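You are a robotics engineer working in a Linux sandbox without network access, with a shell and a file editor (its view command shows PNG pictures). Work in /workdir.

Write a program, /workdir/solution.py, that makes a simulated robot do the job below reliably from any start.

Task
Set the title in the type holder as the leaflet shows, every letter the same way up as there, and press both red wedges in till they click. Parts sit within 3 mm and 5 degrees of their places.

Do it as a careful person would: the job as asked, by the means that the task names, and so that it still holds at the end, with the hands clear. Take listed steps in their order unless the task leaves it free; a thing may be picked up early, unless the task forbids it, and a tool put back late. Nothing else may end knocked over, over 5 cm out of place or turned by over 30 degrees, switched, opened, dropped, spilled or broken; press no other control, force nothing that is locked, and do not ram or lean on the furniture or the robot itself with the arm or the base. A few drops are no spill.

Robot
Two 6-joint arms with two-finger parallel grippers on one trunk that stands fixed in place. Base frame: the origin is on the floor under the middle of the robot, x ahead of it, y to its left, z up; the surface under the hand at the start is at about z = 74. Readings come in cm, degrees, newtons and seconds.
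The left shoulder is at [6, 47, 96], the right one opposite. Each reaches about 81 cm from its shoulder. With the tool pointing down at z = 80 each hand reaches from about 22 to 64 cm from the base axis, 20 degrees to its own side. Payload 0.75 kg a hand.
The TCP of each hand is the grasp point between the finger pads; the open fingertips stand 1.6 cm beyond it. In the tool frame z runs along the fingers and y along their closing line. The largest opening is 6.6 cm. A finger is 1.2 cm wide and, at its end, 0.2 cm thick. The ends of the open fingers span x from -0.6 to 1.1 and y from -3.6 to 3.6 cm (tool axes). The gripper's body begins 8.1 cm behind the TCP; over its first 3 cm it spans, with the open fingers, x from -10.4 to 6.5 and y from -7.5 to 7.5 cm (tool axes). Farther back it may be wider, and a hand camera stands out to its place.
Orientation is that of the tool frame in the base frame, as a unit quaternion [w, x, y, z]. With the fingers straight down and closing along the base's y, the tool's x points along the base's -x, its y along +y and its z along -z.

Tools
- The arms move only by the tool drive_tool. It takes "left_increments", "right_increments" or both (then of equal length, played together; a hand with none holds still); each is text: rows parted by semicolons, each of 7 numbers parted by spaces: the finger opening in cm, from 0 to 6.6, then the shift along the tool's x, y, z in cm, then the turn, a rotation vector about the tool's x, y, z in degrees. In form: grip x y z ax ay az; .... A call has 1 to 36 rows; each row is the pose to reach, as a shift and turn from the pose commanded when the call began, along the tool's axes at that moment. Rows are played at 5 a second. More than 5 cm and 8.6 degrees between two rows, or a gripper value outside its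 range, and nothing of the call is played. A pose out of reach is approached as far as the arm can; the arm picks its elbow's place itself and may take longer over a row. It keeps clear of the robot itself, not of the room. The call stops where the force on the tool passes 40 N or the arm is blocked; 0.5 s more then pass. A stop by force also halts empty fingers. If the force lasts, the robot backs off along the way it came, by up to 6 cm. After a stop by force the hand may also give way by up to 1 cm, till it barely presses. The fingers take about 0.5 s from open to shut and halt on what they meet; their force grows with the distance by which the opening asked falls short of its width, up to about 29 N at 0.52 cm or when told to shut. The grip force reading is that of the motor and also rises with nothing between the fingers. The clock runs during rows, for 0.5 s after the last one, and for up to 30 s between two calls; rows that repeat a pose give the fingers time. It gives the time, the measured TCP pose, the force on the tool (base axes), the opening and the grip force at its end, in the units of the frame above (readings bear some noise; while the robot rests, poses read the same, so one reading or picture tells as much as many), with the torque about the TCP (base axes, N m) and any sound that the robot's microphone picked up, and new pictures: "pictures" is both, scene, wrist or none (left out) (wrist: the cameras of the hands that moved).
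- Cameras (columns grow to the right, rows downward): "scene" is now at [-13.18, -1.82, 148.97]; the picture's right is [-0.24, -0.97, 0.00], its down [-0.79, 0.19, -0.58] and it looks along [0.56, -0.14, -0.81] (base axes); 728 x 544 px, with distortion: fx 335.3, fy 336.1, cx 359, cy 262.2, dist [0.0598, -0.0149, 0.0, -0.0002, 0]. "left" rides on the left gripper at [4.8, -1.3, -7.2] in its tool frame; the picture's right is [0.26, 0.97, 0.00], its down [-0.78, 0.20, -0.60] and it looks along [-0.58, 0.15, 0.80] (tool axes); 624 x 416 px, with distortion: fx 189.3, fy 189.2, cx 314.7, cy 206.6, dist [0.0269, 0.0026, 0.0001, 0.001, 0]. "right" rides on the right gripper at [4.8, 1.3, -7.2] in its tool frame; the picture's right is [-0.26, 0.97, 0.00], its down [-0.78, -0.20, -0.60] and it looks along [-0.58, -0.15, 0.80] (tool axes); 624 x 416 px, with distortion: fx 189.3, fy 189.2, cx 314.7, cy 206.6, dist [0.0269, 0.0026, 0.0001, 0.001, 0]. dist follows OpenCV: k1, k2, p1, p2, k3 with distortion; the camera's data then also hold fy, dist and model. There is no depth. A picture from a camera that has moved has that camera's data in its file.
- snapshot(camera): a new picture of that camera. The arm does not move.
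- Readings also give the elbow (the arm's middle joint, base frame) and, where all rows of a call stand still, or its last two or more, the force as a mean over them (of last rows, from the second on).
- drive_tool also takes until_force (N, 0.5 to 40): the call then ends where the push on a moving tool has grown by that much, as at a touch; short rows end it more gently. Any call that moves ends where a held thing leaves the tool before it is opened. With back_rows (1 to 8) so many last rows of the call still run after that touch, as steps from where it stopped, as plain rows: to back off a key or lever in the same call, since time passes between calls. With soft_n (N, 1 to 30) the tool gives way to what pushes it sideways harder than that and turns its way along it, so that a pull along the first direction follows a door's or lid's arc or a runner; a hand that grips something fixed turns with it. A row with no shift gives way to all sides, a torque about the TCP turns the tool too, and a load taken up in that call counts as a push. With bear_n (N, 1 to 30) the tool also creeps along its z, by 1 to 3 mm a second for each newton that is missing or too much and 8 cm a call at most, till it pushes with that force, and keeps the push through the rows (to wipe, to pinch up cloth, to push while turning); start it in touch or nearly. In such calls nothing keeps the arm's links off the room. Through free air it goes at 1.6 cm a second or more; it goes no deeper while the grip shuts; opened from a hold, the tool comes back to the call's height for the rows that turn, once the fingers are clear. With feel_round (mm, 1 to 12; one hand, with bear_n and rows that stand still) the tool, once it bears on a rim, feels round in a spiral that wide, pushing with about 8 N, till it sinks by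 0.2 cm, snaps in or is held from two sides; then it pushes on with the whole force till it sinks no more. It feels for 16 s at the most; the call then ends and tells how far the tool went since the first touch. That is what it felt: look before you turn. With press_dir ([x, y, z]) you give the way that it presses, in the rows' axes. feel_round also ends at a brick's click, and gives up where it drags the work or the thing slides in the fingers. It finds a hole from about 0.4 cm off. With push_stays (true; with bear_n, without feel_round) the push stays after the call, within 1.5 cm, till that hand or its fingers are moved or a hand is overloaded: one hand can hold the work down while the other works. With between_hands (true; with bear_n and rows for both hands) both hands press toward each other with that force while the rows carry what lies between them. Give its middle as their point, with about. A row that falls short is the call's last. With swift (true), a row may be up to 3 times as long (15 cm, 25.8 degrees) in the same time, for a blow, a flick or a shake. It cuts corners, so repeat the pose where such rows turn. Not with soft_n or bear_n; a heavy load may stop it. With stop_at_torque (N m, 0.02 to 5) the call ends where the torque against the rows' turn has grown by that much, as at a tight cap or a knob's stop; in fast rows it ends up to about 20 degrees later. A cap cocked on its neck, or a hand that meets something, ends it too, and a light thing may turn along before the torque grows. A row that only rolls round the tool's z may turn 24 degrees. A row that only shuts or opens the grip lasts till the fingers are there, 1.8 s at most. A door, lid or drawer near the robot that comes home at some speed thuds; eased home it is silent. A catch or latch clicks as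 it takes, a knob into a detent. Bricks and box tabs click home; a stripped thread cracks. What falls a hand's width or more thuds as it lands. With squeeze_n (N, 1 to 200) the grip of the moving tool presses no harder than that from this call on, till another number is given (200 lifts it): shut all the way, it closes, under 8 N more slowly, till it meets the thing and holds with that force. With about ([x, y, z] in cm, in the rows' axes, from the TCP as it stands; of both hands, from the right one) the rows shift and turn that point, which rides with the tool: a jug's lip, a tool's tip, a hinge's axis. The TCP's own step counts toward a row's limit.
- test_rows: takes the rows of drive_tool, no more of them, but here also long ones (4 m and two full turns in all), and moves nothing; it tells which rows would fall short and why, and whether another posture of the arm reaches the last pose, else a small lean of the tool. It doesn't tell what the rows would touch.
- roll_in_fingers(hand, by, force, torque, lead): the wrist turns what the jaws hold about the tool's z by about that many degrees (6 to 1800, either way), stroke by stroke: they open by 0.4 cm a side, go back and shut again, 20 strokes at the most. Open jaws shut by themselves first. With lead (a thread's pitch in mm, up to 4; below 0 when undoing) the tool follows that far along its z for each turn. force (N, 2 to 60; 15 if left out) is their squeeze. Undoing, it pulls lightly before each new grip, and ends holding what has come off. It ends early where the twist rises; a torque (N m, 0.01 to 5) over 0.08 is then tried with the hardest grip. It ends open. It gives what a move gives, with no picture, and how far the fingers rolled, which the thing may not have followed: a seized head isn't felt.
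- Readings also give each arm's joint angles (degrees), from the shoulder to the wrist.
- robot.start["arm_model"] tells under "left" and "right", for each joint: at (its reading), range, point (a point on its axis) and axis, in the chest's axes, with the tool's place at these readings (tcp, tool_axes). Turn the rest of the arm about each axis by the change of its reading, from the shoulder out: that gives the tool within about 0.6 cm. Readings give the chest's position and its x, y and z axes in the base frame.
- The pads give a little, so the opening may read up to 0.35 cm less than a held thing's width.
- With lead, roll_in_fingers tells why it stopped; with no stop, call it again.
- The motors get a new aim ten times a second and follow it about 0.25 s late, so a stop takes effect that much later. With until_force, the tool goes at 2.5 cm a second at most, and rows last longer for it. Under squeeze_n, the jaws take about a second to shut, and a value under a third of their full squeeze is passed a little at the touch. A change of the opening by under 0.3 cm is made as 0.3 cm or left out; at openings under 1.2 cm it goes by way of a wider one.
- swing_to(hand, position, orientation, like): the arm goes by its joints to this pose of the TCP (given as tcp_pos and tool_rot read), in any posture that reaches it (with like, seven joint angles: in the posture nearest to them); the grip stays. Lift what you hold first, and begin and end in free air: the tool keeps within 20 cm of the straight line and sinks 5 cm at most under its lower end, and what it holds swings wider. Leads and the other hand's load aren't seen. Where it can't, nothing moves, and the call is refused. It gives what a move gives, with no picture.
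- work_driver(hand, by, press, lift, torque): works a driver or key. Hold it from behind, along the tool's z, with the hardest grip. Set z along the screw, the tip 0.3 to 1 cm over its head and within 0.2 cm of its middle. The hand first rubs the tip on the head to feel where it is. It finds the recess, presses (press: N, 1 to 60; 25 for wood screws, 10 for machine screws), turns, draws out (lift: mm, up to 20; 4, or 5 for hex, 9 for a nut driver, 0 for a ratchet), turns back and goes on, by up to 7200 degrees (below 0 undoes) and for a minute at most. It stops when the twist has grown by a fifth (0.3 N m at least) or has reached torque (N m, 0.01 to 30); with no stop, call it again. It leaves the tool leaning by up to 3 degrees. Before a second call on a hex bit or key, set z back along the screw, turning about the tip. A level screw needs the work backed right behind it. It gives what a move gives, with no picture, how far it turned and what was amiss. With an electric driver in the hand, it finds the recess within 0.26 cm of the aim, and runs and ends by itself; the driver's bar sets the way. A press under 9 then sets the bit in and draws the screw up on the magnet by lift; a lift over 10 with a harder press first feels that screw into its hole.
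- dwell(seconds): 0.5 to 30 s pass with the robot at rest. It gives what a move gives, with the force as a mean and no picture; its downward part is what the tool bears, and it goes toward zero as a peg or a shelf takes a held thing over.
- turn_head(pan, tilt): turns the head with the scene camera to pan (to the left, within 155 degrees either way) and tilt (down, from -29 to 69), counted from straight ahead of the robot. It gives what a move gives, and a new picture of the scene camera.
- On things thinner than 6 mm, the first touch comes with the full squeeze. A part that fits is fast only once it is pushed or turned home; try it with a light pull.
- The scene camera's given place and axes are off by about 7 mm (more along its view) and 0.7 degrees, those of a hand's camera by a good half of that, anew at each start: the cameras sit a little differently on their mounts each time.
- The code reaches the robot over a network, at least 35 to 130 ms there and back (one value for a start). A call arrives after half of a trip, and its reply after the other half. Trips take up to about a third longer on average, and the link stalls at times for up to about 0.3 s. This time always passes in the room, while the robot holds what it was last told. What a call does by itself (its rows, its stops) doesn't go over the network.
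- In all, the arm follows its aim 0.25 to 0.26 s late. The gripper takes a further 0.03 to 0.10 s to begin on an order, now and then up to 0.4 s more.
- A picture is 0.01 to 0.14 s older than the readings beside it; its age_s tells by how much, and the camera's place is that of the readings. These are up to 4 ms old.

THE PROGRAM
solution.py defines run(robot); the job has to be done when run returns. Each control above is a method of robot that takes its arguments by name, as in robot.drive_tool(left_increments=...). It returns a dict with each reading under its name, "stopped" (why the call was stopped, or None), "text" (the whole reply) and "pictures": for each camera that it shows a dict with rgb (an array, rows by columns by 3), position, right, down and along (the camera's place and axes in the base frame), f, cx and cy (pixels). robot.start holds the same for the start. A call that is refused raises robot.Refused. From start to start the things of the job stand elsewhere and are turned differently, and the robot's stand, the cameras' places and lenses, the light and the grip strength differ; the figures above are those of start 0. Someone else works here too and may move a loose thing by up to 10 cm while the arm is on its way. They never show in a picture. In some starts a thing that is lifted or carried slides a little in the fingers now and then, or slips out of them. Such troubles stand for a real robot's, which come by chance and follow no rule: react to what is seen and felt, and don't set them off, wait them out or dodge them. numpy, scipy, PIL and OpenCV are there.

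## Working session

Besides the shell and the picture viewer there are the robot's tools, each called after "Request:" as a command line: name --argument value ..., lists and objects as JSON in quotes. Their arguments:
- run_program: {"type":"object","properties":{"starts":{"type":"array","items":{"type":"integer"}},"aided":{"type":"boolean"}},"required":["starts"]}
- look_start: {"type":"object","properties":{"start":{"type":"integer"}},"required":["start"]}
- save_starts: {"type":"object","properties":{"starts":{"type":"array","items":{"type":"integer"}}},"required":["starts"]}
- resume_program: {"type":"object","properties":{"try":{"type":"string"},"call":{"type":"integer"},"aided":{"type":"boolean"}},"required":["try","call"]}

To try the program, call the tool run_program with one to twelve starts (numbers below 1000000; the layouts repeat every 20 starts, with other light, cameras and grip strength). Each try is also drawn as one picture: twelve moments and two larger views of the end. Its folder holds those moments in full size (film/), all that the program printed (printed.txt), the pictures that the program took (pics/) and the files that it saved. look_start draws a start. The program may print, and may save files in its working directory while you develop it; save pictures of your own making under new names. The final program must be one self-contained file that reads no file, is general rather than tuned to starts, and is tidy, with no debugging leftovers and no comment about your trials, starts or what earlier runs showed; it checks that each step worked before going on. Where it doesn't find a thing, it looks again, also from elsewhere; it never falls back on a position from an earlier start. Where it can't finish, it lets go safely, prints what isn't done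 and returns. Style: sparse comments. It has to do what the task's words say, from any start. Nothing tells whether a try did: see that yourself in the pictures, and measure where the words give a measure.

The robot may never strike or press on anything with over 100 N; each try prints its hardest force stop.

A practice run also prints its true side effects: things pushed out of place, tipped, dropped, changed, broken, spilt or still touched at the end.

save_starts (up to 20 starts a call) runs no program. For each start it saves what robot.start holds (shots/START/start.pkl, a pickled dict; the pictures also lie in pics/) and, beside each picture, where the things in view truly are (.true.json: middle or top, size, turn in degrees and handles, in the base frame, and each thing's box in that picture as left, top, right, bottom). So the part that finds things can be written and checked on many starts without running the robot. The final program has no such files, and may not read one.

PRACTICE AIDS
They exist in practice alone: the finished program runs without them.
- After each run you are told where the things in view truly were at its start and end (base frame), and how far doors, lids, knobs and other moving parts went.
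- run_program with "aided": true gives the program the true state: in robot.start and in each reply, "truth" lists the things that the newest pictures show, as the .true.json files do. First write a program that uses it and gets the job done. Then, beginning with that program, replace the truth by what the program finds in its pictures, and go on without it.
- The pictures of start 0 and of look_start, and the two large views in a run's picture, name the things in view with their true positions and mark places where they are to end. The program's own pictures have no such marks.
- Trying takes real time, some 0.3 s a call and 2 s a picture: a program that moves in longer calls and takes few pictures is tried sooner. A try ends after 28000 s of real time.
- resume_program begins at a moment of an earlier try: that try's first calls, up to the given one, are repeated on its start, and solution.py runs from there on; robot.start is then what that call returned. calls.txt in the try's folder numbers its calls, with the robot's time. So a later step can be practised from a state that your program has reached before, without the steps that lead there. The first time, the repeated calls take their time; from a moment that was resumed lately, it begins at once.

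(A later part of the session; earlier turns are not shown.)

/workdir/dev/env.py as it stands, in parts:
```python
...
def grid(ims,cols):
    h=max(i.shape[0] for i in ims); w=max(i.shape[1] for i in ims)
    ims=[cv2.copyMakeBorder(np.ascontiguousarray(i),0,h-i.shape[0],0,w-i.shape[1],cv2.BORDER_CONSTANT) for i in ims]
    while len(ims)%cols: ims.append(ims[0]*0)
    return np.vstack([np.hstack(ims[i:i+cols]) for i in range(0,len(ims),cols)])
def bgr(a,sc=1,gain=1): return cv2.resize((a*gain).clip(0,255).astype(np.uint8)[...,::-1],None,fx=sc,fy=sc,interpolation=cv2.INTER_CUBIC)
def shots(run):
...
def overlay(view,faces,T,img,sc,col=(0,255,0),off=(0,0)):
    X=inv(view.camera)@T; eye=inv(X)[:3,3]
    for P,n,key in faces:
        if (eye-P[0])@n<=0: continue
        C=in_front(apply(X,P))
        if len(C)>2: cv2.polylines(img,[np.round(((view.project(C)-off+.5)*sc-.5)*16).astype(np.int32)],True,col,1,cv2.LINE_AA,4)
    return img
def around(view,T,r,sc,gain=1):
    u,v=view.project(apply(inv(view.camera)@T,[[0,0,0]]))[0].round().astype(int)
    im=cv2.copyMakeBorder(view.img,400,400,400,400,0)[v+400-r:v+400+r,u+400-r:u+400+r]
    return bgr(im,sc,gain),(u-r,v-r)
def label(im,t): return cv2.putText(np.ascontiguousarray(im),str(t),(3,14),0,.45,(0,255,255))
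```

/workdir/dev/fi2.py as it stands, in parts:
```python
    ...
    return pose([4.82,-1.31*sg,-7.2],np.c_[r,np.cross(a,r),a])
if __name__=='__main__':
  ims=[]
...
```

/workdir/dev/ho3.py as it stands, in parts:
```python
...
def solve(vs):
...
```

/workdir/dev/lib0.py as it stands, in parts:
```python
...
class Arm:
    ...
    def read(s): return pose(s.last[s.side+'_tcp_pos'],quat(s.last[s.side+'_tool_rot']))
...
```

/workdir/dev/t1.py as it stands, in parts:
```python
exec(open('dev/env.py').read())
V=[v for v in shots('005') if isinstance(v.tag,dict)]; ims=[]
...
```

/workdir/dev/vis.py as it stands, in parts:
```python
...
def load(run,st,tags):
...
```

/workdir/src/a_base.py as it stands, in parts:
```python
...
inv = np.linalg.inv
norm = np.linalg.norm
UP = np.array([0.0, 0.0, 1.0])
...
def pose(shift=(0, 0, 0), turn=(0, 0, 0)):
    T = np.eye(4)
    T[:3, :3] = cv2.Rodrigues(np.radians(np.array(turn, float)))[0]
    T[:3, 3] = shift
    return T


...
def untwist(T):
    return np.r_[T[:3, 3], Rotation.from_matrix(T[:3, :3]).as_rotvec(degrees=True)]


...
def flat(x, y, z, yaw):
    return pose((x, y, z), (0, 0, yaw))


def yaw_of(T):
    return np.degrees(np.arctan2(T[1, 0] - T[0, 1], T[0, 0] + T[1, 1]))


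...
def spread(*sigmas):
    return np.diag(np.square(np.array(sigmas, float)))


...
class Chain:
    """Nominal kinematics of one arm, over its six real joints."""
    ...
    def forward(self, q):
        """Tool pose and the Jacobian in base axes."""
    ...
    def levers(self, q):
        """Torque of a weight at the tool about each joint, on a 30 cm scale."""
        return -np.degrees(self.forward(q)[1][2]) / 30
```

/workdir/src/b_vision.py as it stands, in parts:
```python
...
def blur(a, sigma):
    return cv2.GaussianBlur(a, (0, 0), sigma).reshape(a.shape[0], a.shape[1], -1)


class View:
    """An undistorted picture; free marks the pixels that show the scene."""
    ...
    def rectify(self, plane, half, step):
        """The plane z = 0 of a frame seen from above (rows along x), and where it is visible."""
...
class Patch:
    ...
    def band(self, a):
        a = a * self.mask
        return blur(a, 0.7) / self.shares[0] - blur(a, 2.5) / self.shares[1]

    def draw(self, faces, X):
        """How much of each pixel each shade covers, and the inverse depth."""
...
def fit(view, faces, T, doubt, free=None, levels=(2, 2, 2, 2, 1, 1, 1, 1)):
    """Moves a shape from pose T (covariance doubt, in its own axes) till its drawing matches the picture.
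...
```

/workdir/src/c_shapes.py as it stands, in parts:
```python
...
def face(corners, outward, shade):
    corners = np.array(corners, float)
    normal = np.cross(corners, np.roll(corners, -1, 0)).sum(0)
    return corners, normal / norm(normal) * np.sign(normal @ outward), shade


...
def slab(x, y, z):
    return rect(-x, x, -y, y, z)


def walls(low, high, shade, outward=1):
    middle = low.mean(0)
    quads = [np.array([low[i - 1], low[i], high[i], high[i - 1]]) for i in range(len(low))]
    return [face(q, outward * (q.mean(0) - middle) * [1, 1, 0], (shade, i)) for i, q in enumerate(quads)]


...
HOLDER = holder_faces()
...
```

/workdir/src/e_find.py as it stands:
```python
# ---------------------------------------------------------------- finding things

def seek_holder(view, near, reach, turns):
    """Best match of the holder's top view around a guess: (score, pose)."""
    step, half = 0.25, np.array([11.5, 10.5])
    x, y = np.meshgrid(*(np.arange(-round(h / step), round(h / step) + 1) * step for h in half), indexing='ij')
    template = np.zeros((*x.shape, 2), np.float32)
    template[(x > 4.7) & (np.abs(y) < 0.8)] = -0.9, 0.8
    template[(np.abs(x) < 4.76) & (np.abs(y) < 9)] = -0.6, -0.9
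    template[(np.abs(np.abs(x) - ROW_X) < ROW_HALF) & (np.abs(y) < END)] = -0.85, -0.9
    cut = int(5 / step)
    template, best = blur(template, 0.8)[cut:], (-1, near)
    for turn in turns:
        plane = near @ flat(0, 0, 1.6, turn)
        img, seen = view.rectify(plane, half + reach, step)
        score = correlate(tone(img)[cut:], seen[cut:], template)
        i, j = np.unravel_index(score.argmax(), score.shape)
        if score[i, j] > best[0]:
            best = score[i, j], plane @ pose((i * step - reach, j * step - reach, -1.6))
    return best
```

View /workdir/v/a.png

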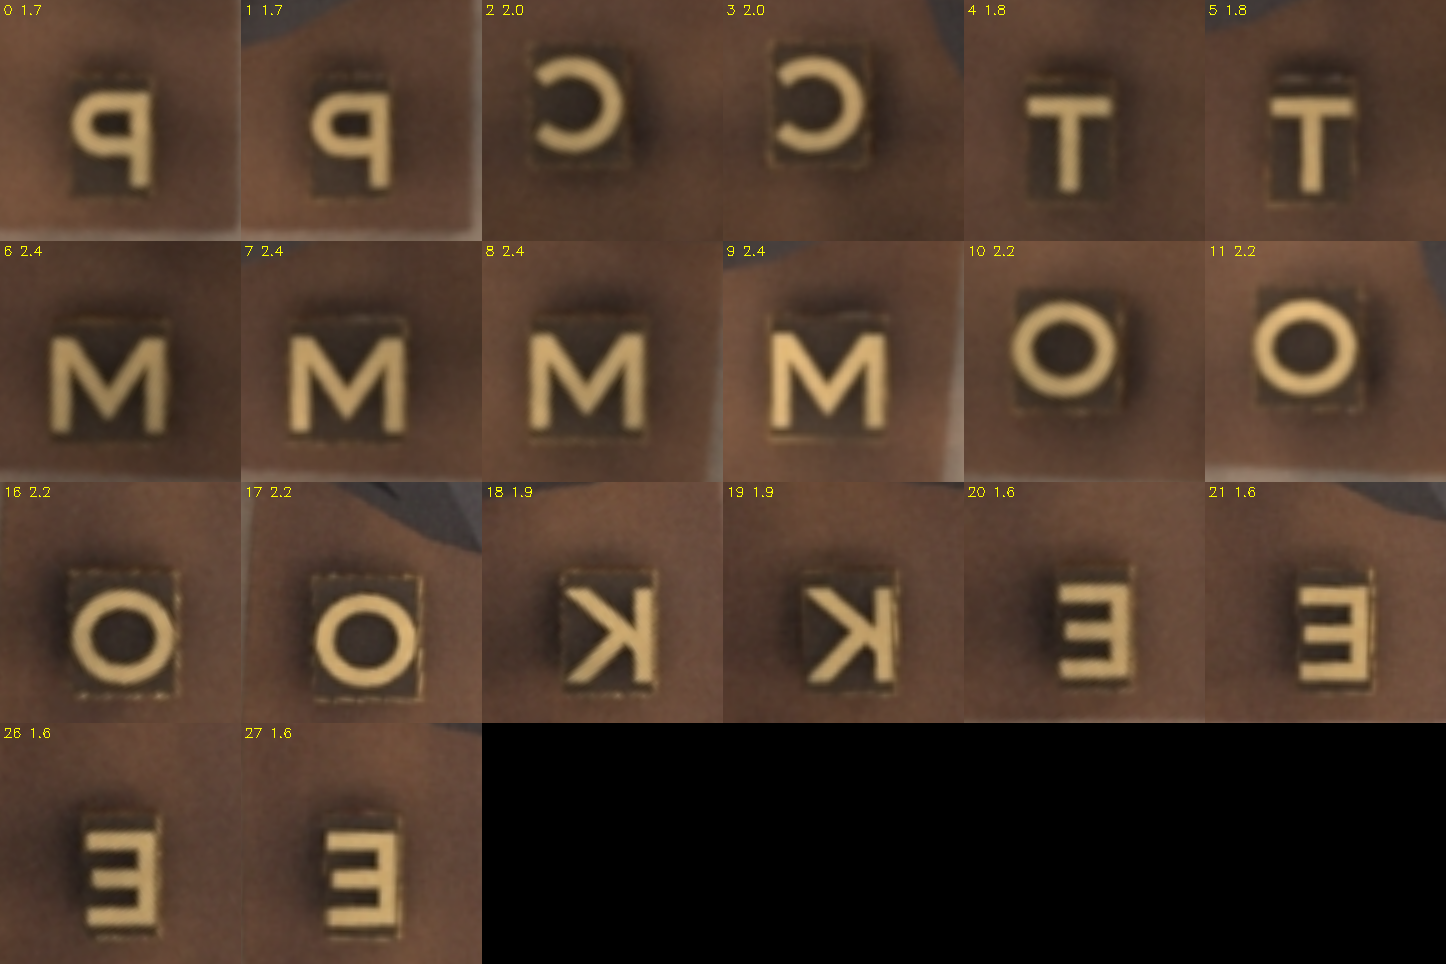

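View /workdir/v/b.png

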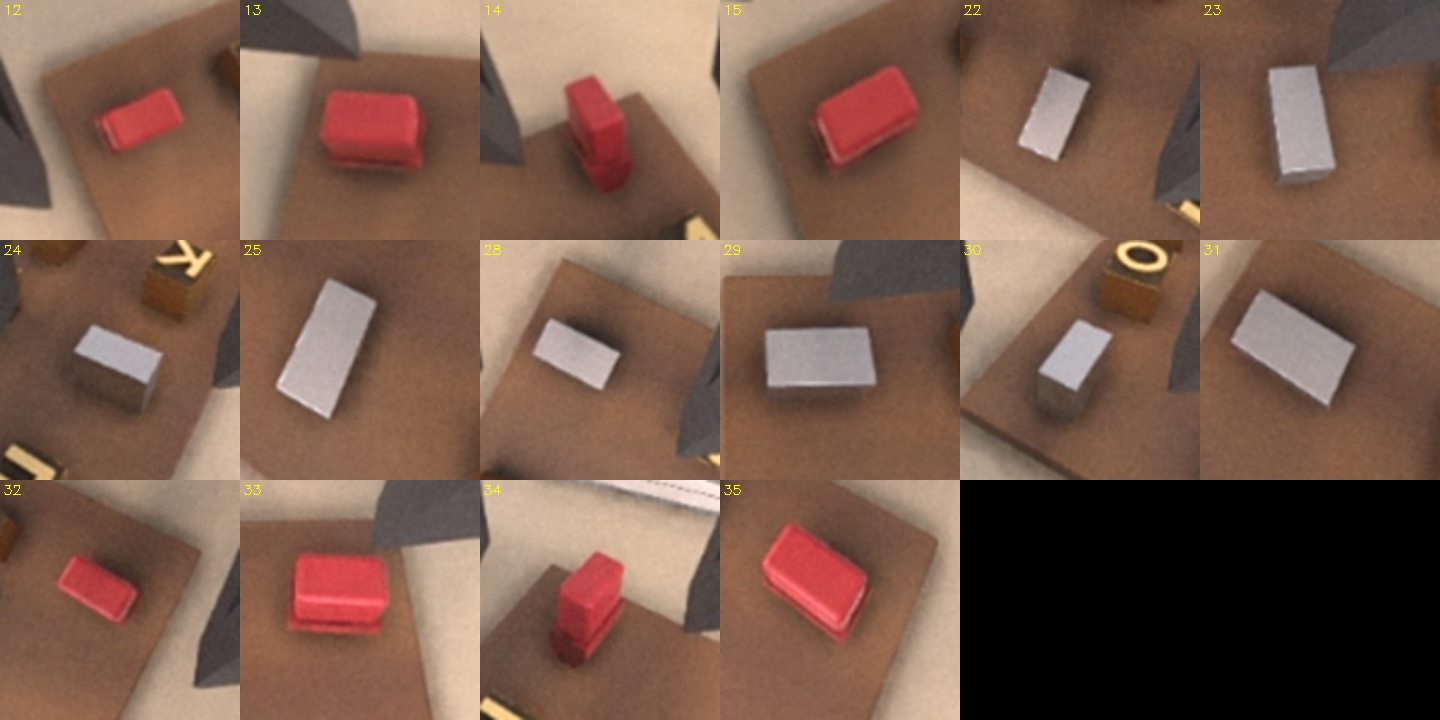

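```bash
cd /workdir && cat > dev/sh1.py <<'E'
exec(open('dev/env.py').read())
WIDTH={'P':1.7,'O':2.2,'C':2.0,'K':1.9,'E':1.6,'T':1.8,'M':2.4,'spacer':1.3,'wedge':1.4}
def arc(x,y,rx,ry,a0,a1):
    t=np.radians(np.linspace(a0,a1,int(abs(a1-a0)/22)+2)); return np.c_[x+rx*np.sin(t),y+ry*np.cos(t)]
def ribbon(line,half,cap):
    line=np.array(line,float); d=np.diff(line,axis=0); d/=norm(d,axis=1,keepdims=True)
    line[0]-=cap*d[0]; line[-1]+=cap*d[-1]
    n=(np.vstack([d[:1],d])+np.vstack([d,d[-1:]]))[:,::-1]*[1,-1]; n*=2*half/(n*n).sum(1,keepdims=True)
    return np.vstack([line+n,(line-n)[::-1]])
L0=dict(m=.25,b=.78,hw=.18,cap=.18,body=2.1,r=.46,ca=45,kx=0,ky=0.1,kc=.05,em=.13,mv=-.47,mc=0.05,cc=0.0,gx=0,gy=0,rim=.04,grow=0)
def letter(kind,m,b,hw,cap,body,r,ca,kx,ky,kc,em,mv,mc,cc,gx,gy,rim,grow):
    w=WIDTH[kind]/2+grow; a=WIDTH[kind]/2-m; D=1.25+grow; stem=([(-b,-a),(b,-a)],cap)
    S={'P':[stem,([(b,-a),*arc(b-r,a-r,r,r,90,-90),(b-2*r,-a)],0)],'O':[(arc(0,0,b,a,0,180),0.04),(arc(0,0,b,a,180,360),.04)],'C':[(arc(0,0,b,a,ca,360-ca),cc)],
       'K':[stem,([(kx,-a+ky),(b,a)],kc),([(kx,-a+ky),(-b,a)],kc)],'E':[stem,([(b,-a),(b,a)],cap),([(-b,-a),(-b,a)],cap),([(0,-a),(0,a-em)],cap)],
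       'T':[([(b,-a),(b,a)],cap),([(b,0),(-b,0)],cap)],'M':[stem,([(-b,a),(b,a)],cap),([(b,-a),(mv,0)],mc),([(b,a),(mv,0)],mc)]}[kind]
    F=walls(slab(D,w,0),slab(D,w,body),'side')+[face(slab(D,w,body),UP,'rim'),face(slab(D-rim,w-rim,body),UP,'top')]
    for z,sh in (((body+2.3)/2-.04,'flank'),(2.3,'glyph')):
        for line,c in S:
            R=ribbon(line,hw,c)+[gx,gy]; F.append(face(np.c_[R,np.full(len(R),z)],UP,sh))
    return F
W0=dict(fx=1.25,fy=.7,fh=1.2,th=.5,bx=1.15,by=.4,hx=1.1,hy=.58,bev=.12,top=3.3)
def wedge(kind,fx,fy,fh,th,bx,by,hx,hy,bev,top):
    return (walls(slab(bx,by,0),slab(fx,fy,th),'taper')+walls(slab(fx,fy,th),slab(fx,fy,fh),'side')+[face(slab(fx,fy,fh),UP,'step')]+walls(slab(hx,hy,fh),slab(hx,hy,top-bev),'head')
        +walls(slab(hx,hy,top-bev),slab(hx-bev,hy-bev,top),'bevel')+[face(slab(hx-bev,hy-bev,top),UP,'top')])
S0=dict(x=1.25,y=.65,h=1.9)
def spacer(kind,x,y,h): return walls(slab(x,y,0),slab(x,y,h),'side')+[face(slab(x,y,h),UP,'top')]
def kind_of(t): return 'wedge' if 'wedge' in t['name'] else 'spacer' if 'spacer' in t['name'] else {v:k for k,v in WIDTH.items()}[t['size'][0]]
if __name__=='__main__':
  V=[v for v in shots('005') if isinstance(v.tag,dict)]
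  things=[]
  for v in V:
    if v.tag not in things: things.append(v.tag)
  def model(k): return (wedge,W0) if k=='wedge' else (spacer,S0) if k=='spacer' else (letter,L0)
  obs=[]
  for v in V:
    k=kind_of(v.tag); f,p=model(k); t=v.tag; T0=flat(*t['centre'][:2],74.8,t['yaw']+90); T=T0
    best=max((fit(v,f(k,**p),T0@pose((dx,dy,0)),spread(.4,.4,.1,.5,.5,3),levels=(2,)*7+(1,)*4) for dx in(-.3,.3) for dy in (-.3,.3)),key=lambda o:o[2])
    obs.append([v,k,best[0],t]); print(k,untwist(inv(T0)@best[0]),round(best[2],2))
    off=(best[0]-T0)[:3,3]*[1,1,0]
    for t2 in things:
        k2=kind_of(t2); T2=pose(off)@flat(*t2['centre'][:2],74.8,t2['yaw']+90)
        if t2 is not t and t2!=t and norm((T2-T0)[:3,3])<8.5:
            f,p=model(k2); o=fit(v,f(k2,**p),T2,spread(.2,.2,.1,.5,.5,2))
            if o[2]>.6 and fit.last[0].mask.mean()>.9: obs.append([v,k2,o[0],t2])
  print(len(obs))
  for f,p in ((letter,L0),(wedge,W0),(spacer,S0)):
    keys=list(p); O=[o for o in obs if model(o[1])[0] is f]; sc=np.array([50. if k=='ca' else 1 for k in keys])
    for it in range(6):
        A=np.eye(len(keys))*100; g=np.zeros(len(keys)); Q=[]
        for o in O:
            v,k,T,t=o; T0=flat(*T[:2,3],74.8,yaw_of(T)); doubt=spread(.3,.3,.07,.4,.4,3)
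            T,H,q=fit(v,f(k,**p),T0,doubt,levels=(1,1,1)); o[2]=T; Q.append(q)
            patch,drawn,rest,c,use,weight,energy,a,solver,J,X=fit.last; ks=patch.keys
            def pic(pp):
                cv=patch.draw(f(k,**pp),X)[0]; return patch.band(cv@np.array([c[ks.index(q)] if q in ks else c[0] for q in patch.keys],np.float32))[use]
            E=np.stack([(pic({**p,n:p[n]+.03*s})-pic({**p,n:p[n]-.03*s}))/.06 for n,s in zip(keys,sc)],2).reshape(len(a),-1)
            E=(E-a@(solver@E)).reshape(-1,len(keys)); Jf=np.c_[J,E]; Jw=Jf.T*np.repeat((weight/energy)[use],3)*.3; Hf=Jw@Jf; gf=Jw@rest[use].ravel()
            gf[:6]+=inv(doubt)@untwist(inv(X)@inv(v.camera)@T0); K=Hf[6:,:6]@inv(Hf[:6,:6]+inv(doubt)); A+=Hf[6:,6:]-K@Hf[:6,6:]; g+=gf[6:]-K@gf[:6]
        for n in ('top','h'):
            if n in keys: A[keys.index(n),keys.index(n)]+=1e6
        d=np.linalg.solve(A,g)*sc
        for n,dd in zip(keys,d): p[n]=round(float(p[n]+dd),3)
    print(p,len(O),np.percentile(Q,[10,50,90]))
  ims=[]
  for o in [o for o in obs if o[1]=='wedge'][:8]+[o for o in obs if o[1]!='wedge'][::9][:8]:
    v,k,T,t=o; f,p=model(k); im,off=around(v,T@pose((0,0,1.6)),36,2.6,1.3); ims+=[im[::-1,::-1].copy(),overlay(v,f(k,**p),T,im,2.6,off=off)[::-1,::-1]]
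  cv2.imwrite('v/a.png',grid(ims,8))
E
time OMP_NUM_THREADS=1 python3 dev/sh1.py
```

```text
P [-0.4   0.21 -0.19  0.05 -0.06  0.07] 0.93
P [-0.43  0.23 -0.26  0.05  0.04  0.13] 0.94
C [ 0.32  0.54  0.03 -0.27 -0.03  1.58] 0.86
C [ 0.34  0.55  0.02 -0.38 -0.1   0.79] 0.87
T [-0.51  0.32 -0.16  0.13 -0.12 -0.82] 0.9
T [-0.51  0.28 -0.19  0.07 -0.09 -0.67] 0.88
M [-0.48  0.25 -0.24 -0.09  0.07  0.01] 0.85
M [-0.49  0.27 -0.26  0.02  0.29 -0.42] 0.9
M [-0.42  0.32 -0.39 -0.1   0.03 -0.24] 0.86
M [-0.4   0.3  -0.36 -0.02  0.2  -0.64] 0.86
O [ 0.26  0.42 -0.17 -0.26 -0.18 -0.46] 0.87
O [ 0.28  0.41 -0.17 -0.23 -0.13  0.14] 0.92
wedge [-0.55  0.3  -0.02 -0.36 -0.17  0.15] 0.9
wedge [-0.55  0.29 -0.04 -0.01  0.38 -0.05] 0.86
wedge [-0.51  0.42 -0.03  0.03  0.51 -0.96] 0.5
wedge [-0.6   0.34 -0.01  0.41 -0.26 -0.02] 0.9
O [-0.69 -0.06 -0.2  -0.03 -0.16 -0.45] 0.84
O [ 0.53 -0.47  0.   -0.    0.01 -0.48] 0.13
K [-0.67 -0.12 -0.13  0.03  0.15 -0.47] 0.74
K [-0.61 -0.11 -0.11 -0.01 -0.07 -0.1 ] 0.78
E [-0.56 -0.17 -0.19  0.02 -0.18  0.76] 0.9
E [-0.31 -0.41  0.06  0.02  0.22 -1.26] 0.52
spacer [ 0.16 -0.63  0.25  0.3   0.01  0.02] 0.95
spacer [ 0.15 -0.74  0.18 -0.38  0.58  0.09] 0.95
spacer [ 0.2  -0.72  0.19 -0.12  0.22  0.58] 0.89
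spacer [ 0.25  0.2  -0.02  0.   -0.01 -2.62] 0.18
E [-0.36 -0.31  0.1   0.03  0.1  -1.15] 0.42
E [-0.39 -0.3   0.    0.02  0.1  -1.1 ] 0.52
spacer [-0.63 -0.15  0.15  0.03  0.07  0.28] 0.97
spacer [-0.69 -0.25  0.26 -0.22 -0.14  0.53] 0.93
spacer [-0.59 -0.2   0.11 -0.29 -0.75  0.58] 0.77
spacer [-0.64 -0.19  0.24 -0.1   0.04  0.2 ] 0.97
wedge [-0.68 -0.05 -0.04  0.31  0.    0.97] 0.89
wedge [-0.63  0.09 -0.13  1.07  0.07  0.04] 0.93
wedge [-0.54  0.1  -0.04  0.08  0.33  0.49] 0.54
wedge [-0.72  0.02 -0.05  0.19 -0.04 -0.05] 0.91
85
{'m': 0.273, 'b': 0.771, 'hw': 0.165, 'cap': 0.14, 'body': 2.109, 'r': 0.445, 'ca': 47.98, 'kx': 0.031, 'ky': 0.246, 'kc': 0.123, 'em': 0.094, 'mv': -0.4, 'mc': 0.102, 'cc': 0.183, 'gx': 0.007, 'gy': 0.009, 'rim': 0.088, 'grow': 0.04} 62 [0.63 0.82 0.91]
{'fx': 1.23, 'fy': 0.704, 'fh': 1.303, 'th': 0.532, 'bx': 1.275, 'by': 0.341, 'hx': 1.087, 'hy': 0.586, 'bev': 0.125, 'top': 3.3} 8 [0.56 0.89 0.91]
{'x': 1.286, 'y': 0.666, 'h': 1.9} 15 [0.74 0.88 0.97]
real	0m27.677s
user	0m27.454s
sys	0m0.176s
```

View /workdir/v/a.png

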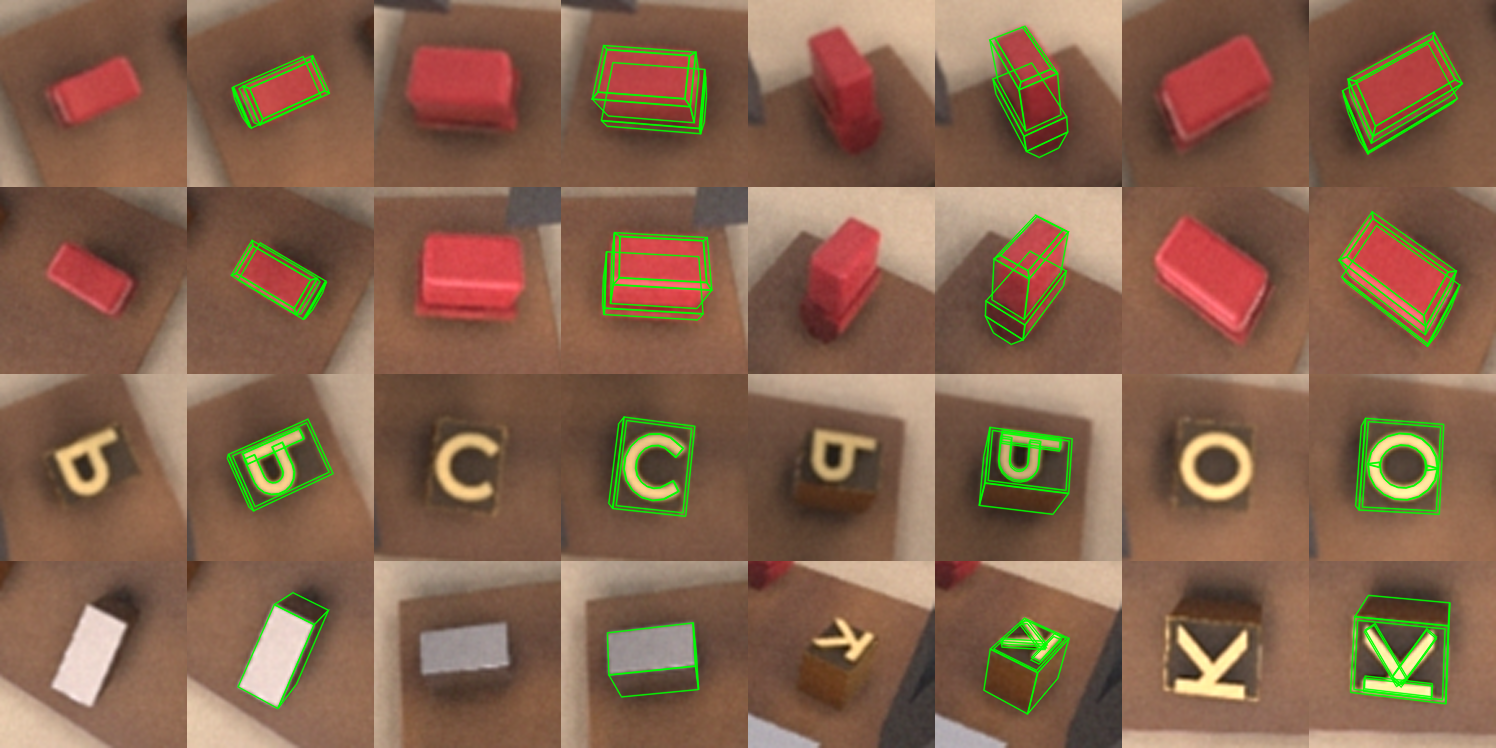

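```bash
cd /workdir; cat > dev/t1.py <<'E'
exec(open('dev/env.py').read()); import json
ims=[]
for st in range(20):
    s=pickle.load(open(f'shots/{st}/start.pkl','rb')); v=View(s['pictures']['scene'])
    th=json.load(open(f'shots/{st}/pics/000_scene.true.json'))['things']
    P=np.array([t['centre'] for t in th if 'galley' not in t['name']])
    print(st,[(t['centre'][:2],round(t['yaw']+90)) for t in th if 'wedge' in t['name']],P.min(0)[:2],P.max(0)[:2],len(P))
    if st in (2,11,14,17):
        sc,T=seek_holder(v,flat(50,-4,74,0),5,range(-4,5,2)); T=fit(v,HOLDER,T,spread(.5,.5,.1,.5,.5,2),levels=(1,)*6)[0]
        img,seen=v.rectify(flat(*T[:2,3],74,yaw_of(T))@pose((5,0,0),(0,0,180)),(30,56),.15); im=bgr(img,1,1.2)
        for x in range(-20,31,10): y=int((30-(x-5))/.15); cv2.line(im,(0,y),(im.shape[1],y),(0,255,0) if x==0 else (0,130,0),1)
        for y in range(-50,51,10): x=int((56-y)/.15); cv2.line(im,(x,0),(x,im.shape[0]),(0,255,0) if y==0 else (0,130,0),1)
        ims.append(label(im,st))
cv2.imwrite('v/a.png',grid(ims,2))
E
python3 dev/t1.py
```

```text
0 [([57.8, 16.5], -19), ([50.9, -24.0], 11)] [ 34. -27.] [57.8 20.5] 14
1 [([46.8, 18.7], 7), ([60.7, -29.3], -2)] [ 31.  -29.3] [60.7 18.7] 14
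2 [([63.0, 17.2], -36), ([54.0, -28.8], -30)] [ 40.2 -28.8] [63. 66.] 16
3 [([50.3, 16.7], 7), ([57.0, -22.9], 17)] [ 34.7 -27.6] [57.  16.7] 14
4 [([61.2, 19.7], 4), ([46.9, -28.5], -28)] [ 32.8 -28.5] [61.2 19.7] 14
5 [([53.7, 18.7], 1), ([52.2, -27.6], -22)] [ 37.4 -27.6] [53.7 18.7] 14
6 [([57.4, 14.5], -11), ([63.1, -22.9], 16)] [ 40.8 -27.2] [63.1 16.4] 14
7 [([54.2, 19.6], -3), ([52.0, -22.7], 9)] [ 35.2 -25.3] [54.2 19.6] 14
8 [([57.5, 16.6], -26), ([51.6, -22.9], 20)] [ 34.5 -28.5] [57.5 22.5] 14
9 [([47.2, 21.9], 23), ([62.0, -22.9], 27)] [ 32.9 -30.3] [62.  21.9] 14
10 [([54.2, 21.3], 5), ([57.6, -28.8], -4)] [ 38.3 -40.2] [57.6 21.3] 15
11 [([53.3, 22.3], 10), ([61.3, -27.6], -5)] [ 37.8 -81.9] [61.3 22.3] 15
12 [([50.0, 22.8], 28), ([44.3, -28.8], -34)] [ 31.1 -28.8] [50.  22.8] 14
13 [([54.8, 16.5], -6), ([49.1, -24.1], -10)] [ 33.3 -24.1] [54.8 17.2] 14
14 [([55.6, 20.3], 1), ([61.3, -23.0], 7)] [ 39.7 -86.5] [61.3 20.3] 16
15 [([56.0, 19.2], 7), ([46.0, -25.0], -34)] [ 32.7 -25. ] [56.  19.2] 14
16 [([44.2, 20.6], 25), ([56.6, -26.7], 16)] [ 30.1 -40.2] [56.6 20.6] 15
17 [([54.1, 21.1], 5), ([52.1, -26.0], 10)] [ 35.3 -28.7] [54.1 21.1] 14
18 [([57.5, 20.7], 0), ([56.9, -27.8], 5)] [ 40.5 -40.2] [57.5 20.7] 15
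19 [([63.5, 18.9], -10), ([56.0, -23.3], 12)] [ 39.1 -26.8] [63.5 20.6] 14
```

View /workdir/v/a.png

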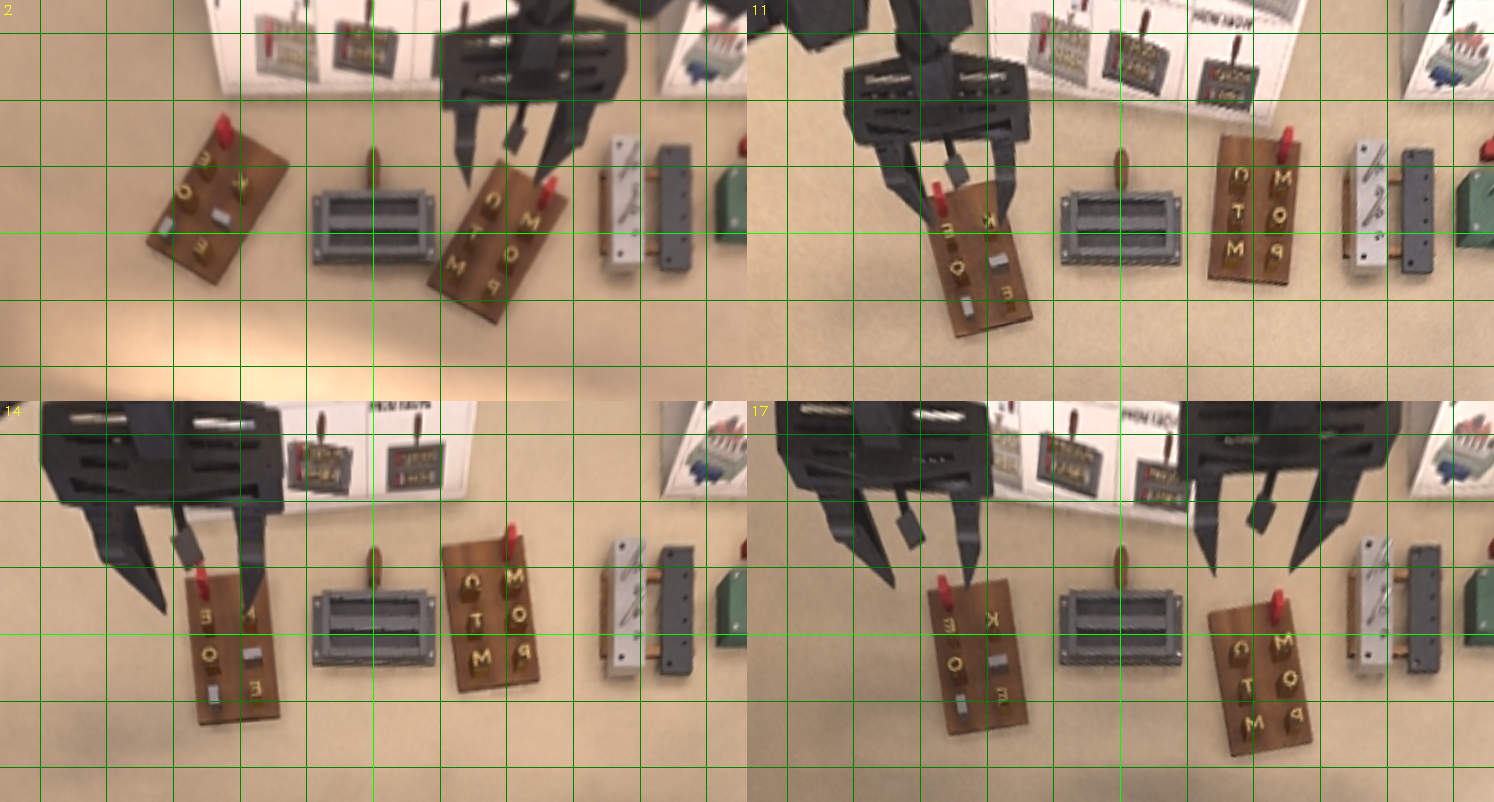

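```bash
cd /workdir && cat > dev/t1.py <<'E'
exec(open('dev/env.py').read())
for st in (0,5):
    L=pickle.load(open(f'runs/003_start{st}/log.pkl','rb')); start=pickle.load(open(f'shots/{st}/start.pkl','rb'))
    for side in ('right','left'):
        ch=Chain(start,side); E=[];TA=[];LV=[]
        for l in L:
            r=l['reply']
            if l['side']!=side or l['qc'] is None or l['tag'] not in('holder','small','galley') or 'reach' in r['text']: continue
            q=np.array(r[side+'_joint angles'])[Chain.JOINTS]; J=ch.forward(q)[1]
            F=np.array(r.get(side+'_mean force',r[side+'_ft_force'])); tau=np.degrees(J[:3]).T@F/100+J[3:].T@np.array(r[side+'_wrist_torque'])
            E.append(q-l['qc']); TA.append(tau); LV.append(ch.levers(q))
        E,TA,LV=map(np.array,(E,TA,LV)); out=[]
        for j in range(6):
            A=np.c_[TA[:,j],np.ones(len(E)),LV[:,j]]; c=np.linalg.lstsq(A,E[:,j],rcond=1e-3)[0]; out.append('%.2f(%.2f %.2f; %.2f %.2f)'%(*c,np.std(A@c-E[:,j]),np.std(TA[:,j])))
        print(st,side,*out)
E
python3 dev/t1.py
```

```text
0 right 0.13(-0.12 0.00; 0.30 0.41) -0.03(-0.66 1.04; 0.63 0.34) 0.31(-0.74 1.28; 0.31 1.14) -0.51(0.03 0.70; 0.20 0.11) -0.05(0.03 0.76; 0.18 0.79) 4.61(0.04 0.00; 0.26 0.05)
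0 left 0.02(-0.02 0.00; 0.20 0.41) -0.09(-0.93 1.24; 0.74 0.52) 0.41(0.40 0.12; 0.28 1.35) -0.60(-0.07 0.99; 0.20 0.13) -0.06(-0.19 1.56; 0.21 0.97) 3.61(0.04 -0.00; 0.27 0.03)
5 right 0.13(-0.12 0.00; 0.27 0.43) -0.17(-1.25 1.42; 0.61 0.45) 0.36(0.59 -0.20; 0.17 1.23) -0.68(0.10 1.84; 0.22 0.14) -0.06(0.12 0.27; 0.13 0.82) 3.96(0.06 0.00; 0.35 0.04)
5 left 0.02(-0.08 0.00; 0.22 0.37) -0.20(-2.18 1.91; 0.67 0.42) 0.27(0.79 -0.30; 0.22 1.29) -0.41(-0.03 0.96; 0.14 0.13) -0.01(0.05 0.81; 0.18 0.95) 3.42(0.19 -0.00; 0.28 0.04)
```

```bash
cd /workdir && cat >> src/c_shapes.py <<'E'
# A part's frame lies under its middle and has the holder's axes when the part is set the right way up.
WIDTH = {'P': 1.7, 'O': 2.2, 'C': 2.0, 'K': 1.9, 'E': 1.6, 'T': 1.8, 'M': 2.4, 'spacer': 1.3, 'wedge': 1.4}
LETTERS = 'POCKETM'
HEIGHT = {**dict.fromkeys(LETTERS, 2.3), 'spacer': 1.9, 'wedge': 3.3}
SYMMETRIC = ('O', 'spacer', 'wedge')
DEPTH, HEAD, GALLEY = 2.5, (2.17, 1.17), (10.5, 6.0, 0.8)


def arc(x, y, rx, ry, first, last):
    t = np.radians(np.linspace(first, last, abs(last - first) // 22 + 2))
    return np.c_[x + rx * np.sin(t), y + ry * np.cos(t)]


def ribbon(line, cap):
    line = np.array(line, float)
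    along = np.diff(line, axis=0)
    along /= norm(along, axis=1, keepdims=True)
    line[0] -= cap * along[0]
    line[-1] += cap * along[-1]
    side = (np.vstack([along[:1], along]) + np.vstack([along, along[-1:]]))[:, ::-1] * [1, -1]
    side *= 0.33 / (side ** 2).sum(1, keepdims=True)
    return np.vstack([line + side, (line - side)[::-1]])


def glyph(kind):
    """Outlines of the strokes; x is up and y the reading direction, so they look mirrored from above."""
    a, b, r = WIDTH[kind] / 2 - 0.27, 0.77, 0.445
    stem, top = [(-b, -a), (b, -a)], [(b, -a), (b, a)]
    strokes = {'P': [stem, [(b, -a), *arc(b - r, a - r, r, r, 90, -90), (b - 2 * r, -a)]],
               'O': [arc(0, 0, b, a, 0, 360)],
               'C': [arc(0, 0, b, a, 45, 315)],
               'K': [stem, [(0.03, 0.25 - a), (b, a)], [(0.03, 0.25 - a), (-b, a)]],
               'E': [stem, top, [(-b, -a), (-b, a)], [(0, -a), (0, a - 0.09)]],
               'T': [top, [(b, 0), (-b, 0)]],
               'M': [stem, [(-b, a), (b, a)], [(b, -a), (-0.4, 0)], [(b, a), (-0.4, 0)]]}[kind]
    return [ribbon(line, 0 if kind == 'O' else 0.13) for line in strokes]


def part_faces(kind):
    x, y, top = DEPTH / 2, WIDTH[kind] / 2, HEIGHT[kind]
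    if kind == 'spacer':
        return walls(slab(x, y, 0), slab(x, y, top), 'side') + [face(slab(x, y, top), UP, 'top')]
    if kind == 'wedge':
        hx, hy = HEAD[0] / 2, HEAD[1] / 2
        crown = slab(hx - 0.125, hy - 0.125, top)
        return (walls(slab(x, 0.34, 0), slab(x, y, 0.53), 'taper') + walls(slab(x, y, 0.53), slab(x, y, 1.3), 'side')
                + [face(slab(x, y, 1.3), UP, 'step')] + walls(slab(hx, hy, 1.3), slab(hx, hy, top - 0.125), 'head')
                + walls(slab(hx, hy, top - 0.125), crown, 'bevel') + [face(crown, UP, 'top')])
    faces = walls(slab(x, y, 0), slab(x, y, 2.11), 'side')
    faces += [face(slab(x + 0.03, y + 0.03, 2.11), UP, 'rim'), face(slab(x - 0.055, y - 0.055, 2.11), UP, 'top')]
    return faces + [face(np.c_[line, np.full(len(line), z)], UP, shade)
                    for z, shade in ((2.17, 'flank'), (top, 'glyph')) for line in glyph(kind)]


FACES = {kind: part_faces(kind) for kind in WIDTH}
BOX = {kind: np.vstack([slab(DEPTH / 2, WIDTH[kind] / 2, z) for z in (0, HEIGHT[kind])]) for kind in WIDTH}


E
cat >> src/e_find.py <<'E'
class Part:
    def __init__(self, kind, T, score=0.0):
        self.kind, self.pose, self.score = kind, T, score

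    def __repr__(self): return '%s(%.1f %.1f %.2f %.0f q%.2f)' % (self.kind, *self.pose[:3, 3], yaw_of(self.pose), self.score)  # DBG

    def apart(self, T):
        return norm((self.pose - T)[:2, 3])


def top_templates(kinds):
    """Top views of the kinds at every turn on a 0.1 cm grid, as masks and zero-mean unit patterns."""
    def paint(polygons, turn):
        canvas = np.zeros((4 * 39, 4 * 39), np.uint8)
        for polygon in polygons:
            points = polygon[:, :2] @ flat(0, 0, 0, turn)[:2, :2].T * 40 + 77.5
            cv2.fillPoly(canvas, [np.round(points[:, ::-1]).astype(np.int32)], 1)
        return cv2.resize(canvas.astype(np.float32), (39, 39), interpolation=cv2.INTER_AREA)

    names, masks, patterns = [], [], []
    for kind in kinds:
        half = np.array(HEAD if kind == 'wedge' else (DEPTH, WIDTH[kind])) / 2
        shape, window = (glyph(kind), half + 0.03) if kind in LETTERS else ([slab(*half, 0)], half + 0.45)
        for turn in range(0, 180 if kind in SYMMETRIC else 360, 10):
            mask = paint([slab(*np.maximum(window, [0, 1]), 0)], turn).ravel()
            pattern = blur(paint(shape, turn), 0.8).ravel()
            pattern -= pattern @ mask / mask.sum()
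            names.append((kind, turn))
            masks.append(mask)
            patterns.append(mask * pattern / np.sqrt(mask @ pattern ** 2))
    return names, np.array(masks), np.array(patterns)


TEMPLATES = {kinds[0]: top_templates(kinds) for kinds in (LETTERS, ['spacer'], ['wedge'])}


def cue_for(family, img, seen):
    """The picture that tells this family of parts best, and a map of where one may be."""
    r, g, b = np.moveaxis(np.log(img + 8), -1, 0)
    feature = {'spacer': b - r + 0.3 * g, 'wedge': 1.5 * r - g - 0.2 * b}.get(family, g)
    feature = np.where(seen > 0, feature, np.median(feature[seen > 0])).astype(np.float32)
    if family in LETTERS:
        strokes = cv2.morphologyEx(feature, cv2.MORPH_TOPHAT, cv2.getStructuringElement(cv2.MORPH_ELLIPSE, (8, 8)))
        return feature, blur(strokes, 6.5)[..., 0] / 0.11
    blob = (blur(feature, 4) - blur(feature, 16))[..., 0]
    return feature, blob / 0.1 if family == 'spacer' else blob / 0.2 * (blur(r - g, 3)[..., 0] > 0.55)


def refine(view, kind, T, doubt, free=None, coarse=True):
    T, _, match = fit(view, FACES[kind], T, doubt, free, levels=(2, 2, 2) * coarse + (1,) * 5)
    return Part(kind, T, match)


def find_parts(view, centre, reach, support, allowed=lambda x, y: True):
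    """Upright parts within reach of a point; support(x, y) is the height that they stand on."""
    parts, eye = [], view.camera[:3, 3]
    for family, (names, masks, patterns) in TEMPLATES.items():
        plane = pose((*centre[:2], support(*centre[:2]) + HEIGHT[family]))
        img, seen = view.rectify(plane, (reach + 2.6, reach + 2.6), 0.1)
        if seen.sum() < 500:
            continue
        feature, cue = cue_for(family, img, seen)
        peaks = (cue > 1) & (cue == ndimage.maximum_filter(cue, 19)) & (ndimage.uniform_filter(seen, 21) > 0.93)
        peaks = np.argwhere(peaks[25:-25, 25:-25]) + 25
        for i, j in sorted(peaks, key=lambda p: -cue[p[0], p[1]])[:14]:
            windows = np.lib.stride_tricks.sliding_window_view(feature[i - 25:i + 26, j - 25:j + 26], (39, 39))
            windows = windows.reshape(169, -1) - feature[i, j]
            variance = windows ** 2 @ masks.T - (windows @ masks.T) ** 2 / masks.sum(1)
            scores = windows @ patterns.T / np.sqrt(variance + 0.002 * masks.sum(1))
            shift, best = np.unravel_index(scores.argmax(), scores.shape)
            kind, turn = names[best]
            top = plane[:3, 3] + np.r_[np.add((i, j), divmod(shift, 13)) - 6 - len(seen) // 2, 0] * 0.1
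            if scores.max() < 0.6 or not allowed(*top[:2]):
                continue
            z = support(*top[:2])
            top = eye + (top - eye) * (z + HEIGHT[kind] - eye[2]) / (top[2] - eye[2])
            turns = (0, 45, 90, 135) if kind == 'O' else (0,)
            part = max((refine(view, kind, flat(*top[:2], z, turn + t), spread(0.3, 0.3, 0.25, 0.5, 0.5, 20))
                        for t in turns), key=lambda p: p.score)
            part.ncc = scores.max(); part.cue = cue[i, j]  # DBG
            if part.score > 0.5 and scores.max() + part.score > 1.3:
                part.score = (part.score + scores.max()) / 2
                parts.append(part)
    parts.sort(key=lambda p: -p.score)
    return [p for n, p in enumerate(parts) if all(p.apart(other.pose) > 1.2 for other in parts[:n])]


E
cat > dev/t3.py <<'E'
exec(open('dev/env.py').read())
import json
def kind_of(t): return 'wedge' if 'wedge' in t['name'] else 'spacer' if 'spacer' in t['name'] else {v:k for k,v in WIDTH.items()}[t['size'][0]]
th=[t for t in json.load(open('shots/0/pics/000_scene.true.json'))['things'] if 'galley' not in t['name']]
V=[v for v in shots('005') if isinstance(v.tag,dict) or v.tag=='holder']
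for n,v in enumerate(V[::2]):
    t0=time.time(); P=find_parts(v,v.camera[:3,3],14,lambda x,y:74.9); out=[]
    for p in P:
        t=min(th,key=lambda t:norm(np.array(t['centre'][:2])-p.pose[:2,3])); d=norm(np.array(t['centre'][:2])-p.pose[:2,3]); m=180 if p.kind in SYMMETRIC else 360
        e=(yaw_of(p.pose)-t['yaw']-90+m/2)%m-m/2
        out.append('%s%s %.2f/%.2f %.0f'%('' if d<1.5 and kind_of(t)==p.kind else '!!%s'%p.pose[:2,3],p.kind[:2],p.ncc,2*p.score-p.ncc,e))
    print(n,'%.1fs'%(time.time()-t0),' | '.join(out))
E
OMP_NUM_THREADS=1 python3 dev/t3.py
```

```text
0 0.1s T 0.95/0.88 -1 | C 0.90/0.85 -2 | O 0.81/0.82 -5 | M 0.85/0.72 -2 | M 0.73/0.82 2 | we 0.80/0.62 1
1 0.1s C 0.86/0.79 -2 | T 0.89/0.58 -1
2 0.1s C 0.87/0.72 -2
3 0.1s P 0.93/0.95 -0 | T 0.92/0.85 -0 | M 0.91/0.87 -0 | C 0.90/0.87 -0
4 0.1s C 0.92/0.91 1 | M 0.89/0.79 -0 | M 0.72/0.85 0 | we 0.71/0.72 -1
5 0.1s T 0.91/0.87 -0 | O 0.90/0.77 2
6 0.1s M 0.90/0.92 -1 | P 0.90/0.78 0 | O 0.83/0.81 -0
7 0.1s M 0.89/0.91 -0 | C 0.91/0.83 0 | T 0.92/0.77 -0 | M 0.71/0.81 0
8 0.1s O 0.92/0.92 -0 | C 0.91/0.87 -0 | T 0.91/0.82 0 | M 0.81/0.84 0
9 0.1s M 0.89/0.88 -0 | we 0.90/0.86 -0 | O 0.89/0.79 0
10 0.2s we 0.97/0.90 0 | O 0.90/0.84 -0 | M 0.88/0.85 -0 | T 0.86/0.66 0
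11 0.1s K 0.91/0.69 1
12 0.0s 
13 0.1s sp 0.95/0.91 -0 | O 0.90/0.90 -1 | K 0.84/0.75 0 | we 0.83/0.72 -2 | E 0.73/0.76 1
14 0.1s O 0.93/0.80 1 | K 0.86/0.82 -0 | E 0.89/0.73 0
15 0.1s sp 0.95/0.88 0 | E 0.88/0.91 0 | K 0.87/0.76 -0
16 0.1s sp 0.96/0.96 0 | O 0.93/0.81 0 | sp 0.84/0.73 1
17 0.1s sp 0.95/0.88 0 | sp 0.92/0.74 0 | E 0.84/0.82 0
18 0.1s sp 0.95/0.88 1 | E 0.88/0.90 0 | K 0.83/0.79 -0
19 0.1s sp 0.95/0.98 -0 | sp 0.96/0.90 0 | E 0.88/0.77 0 | E 0.84/0.80 -0 | K 0.83/0.64 0 | we 0.81/0.65 -1
20 0.1s sp 0.95/0.77 1 | E 0.83/0.77 -0
21 0.1s sp 0.95/0.90 1 | we 0.96/0.89 1 | K 0.86/0.76 -0
22 0.1s E 0.87/0.82 0
```

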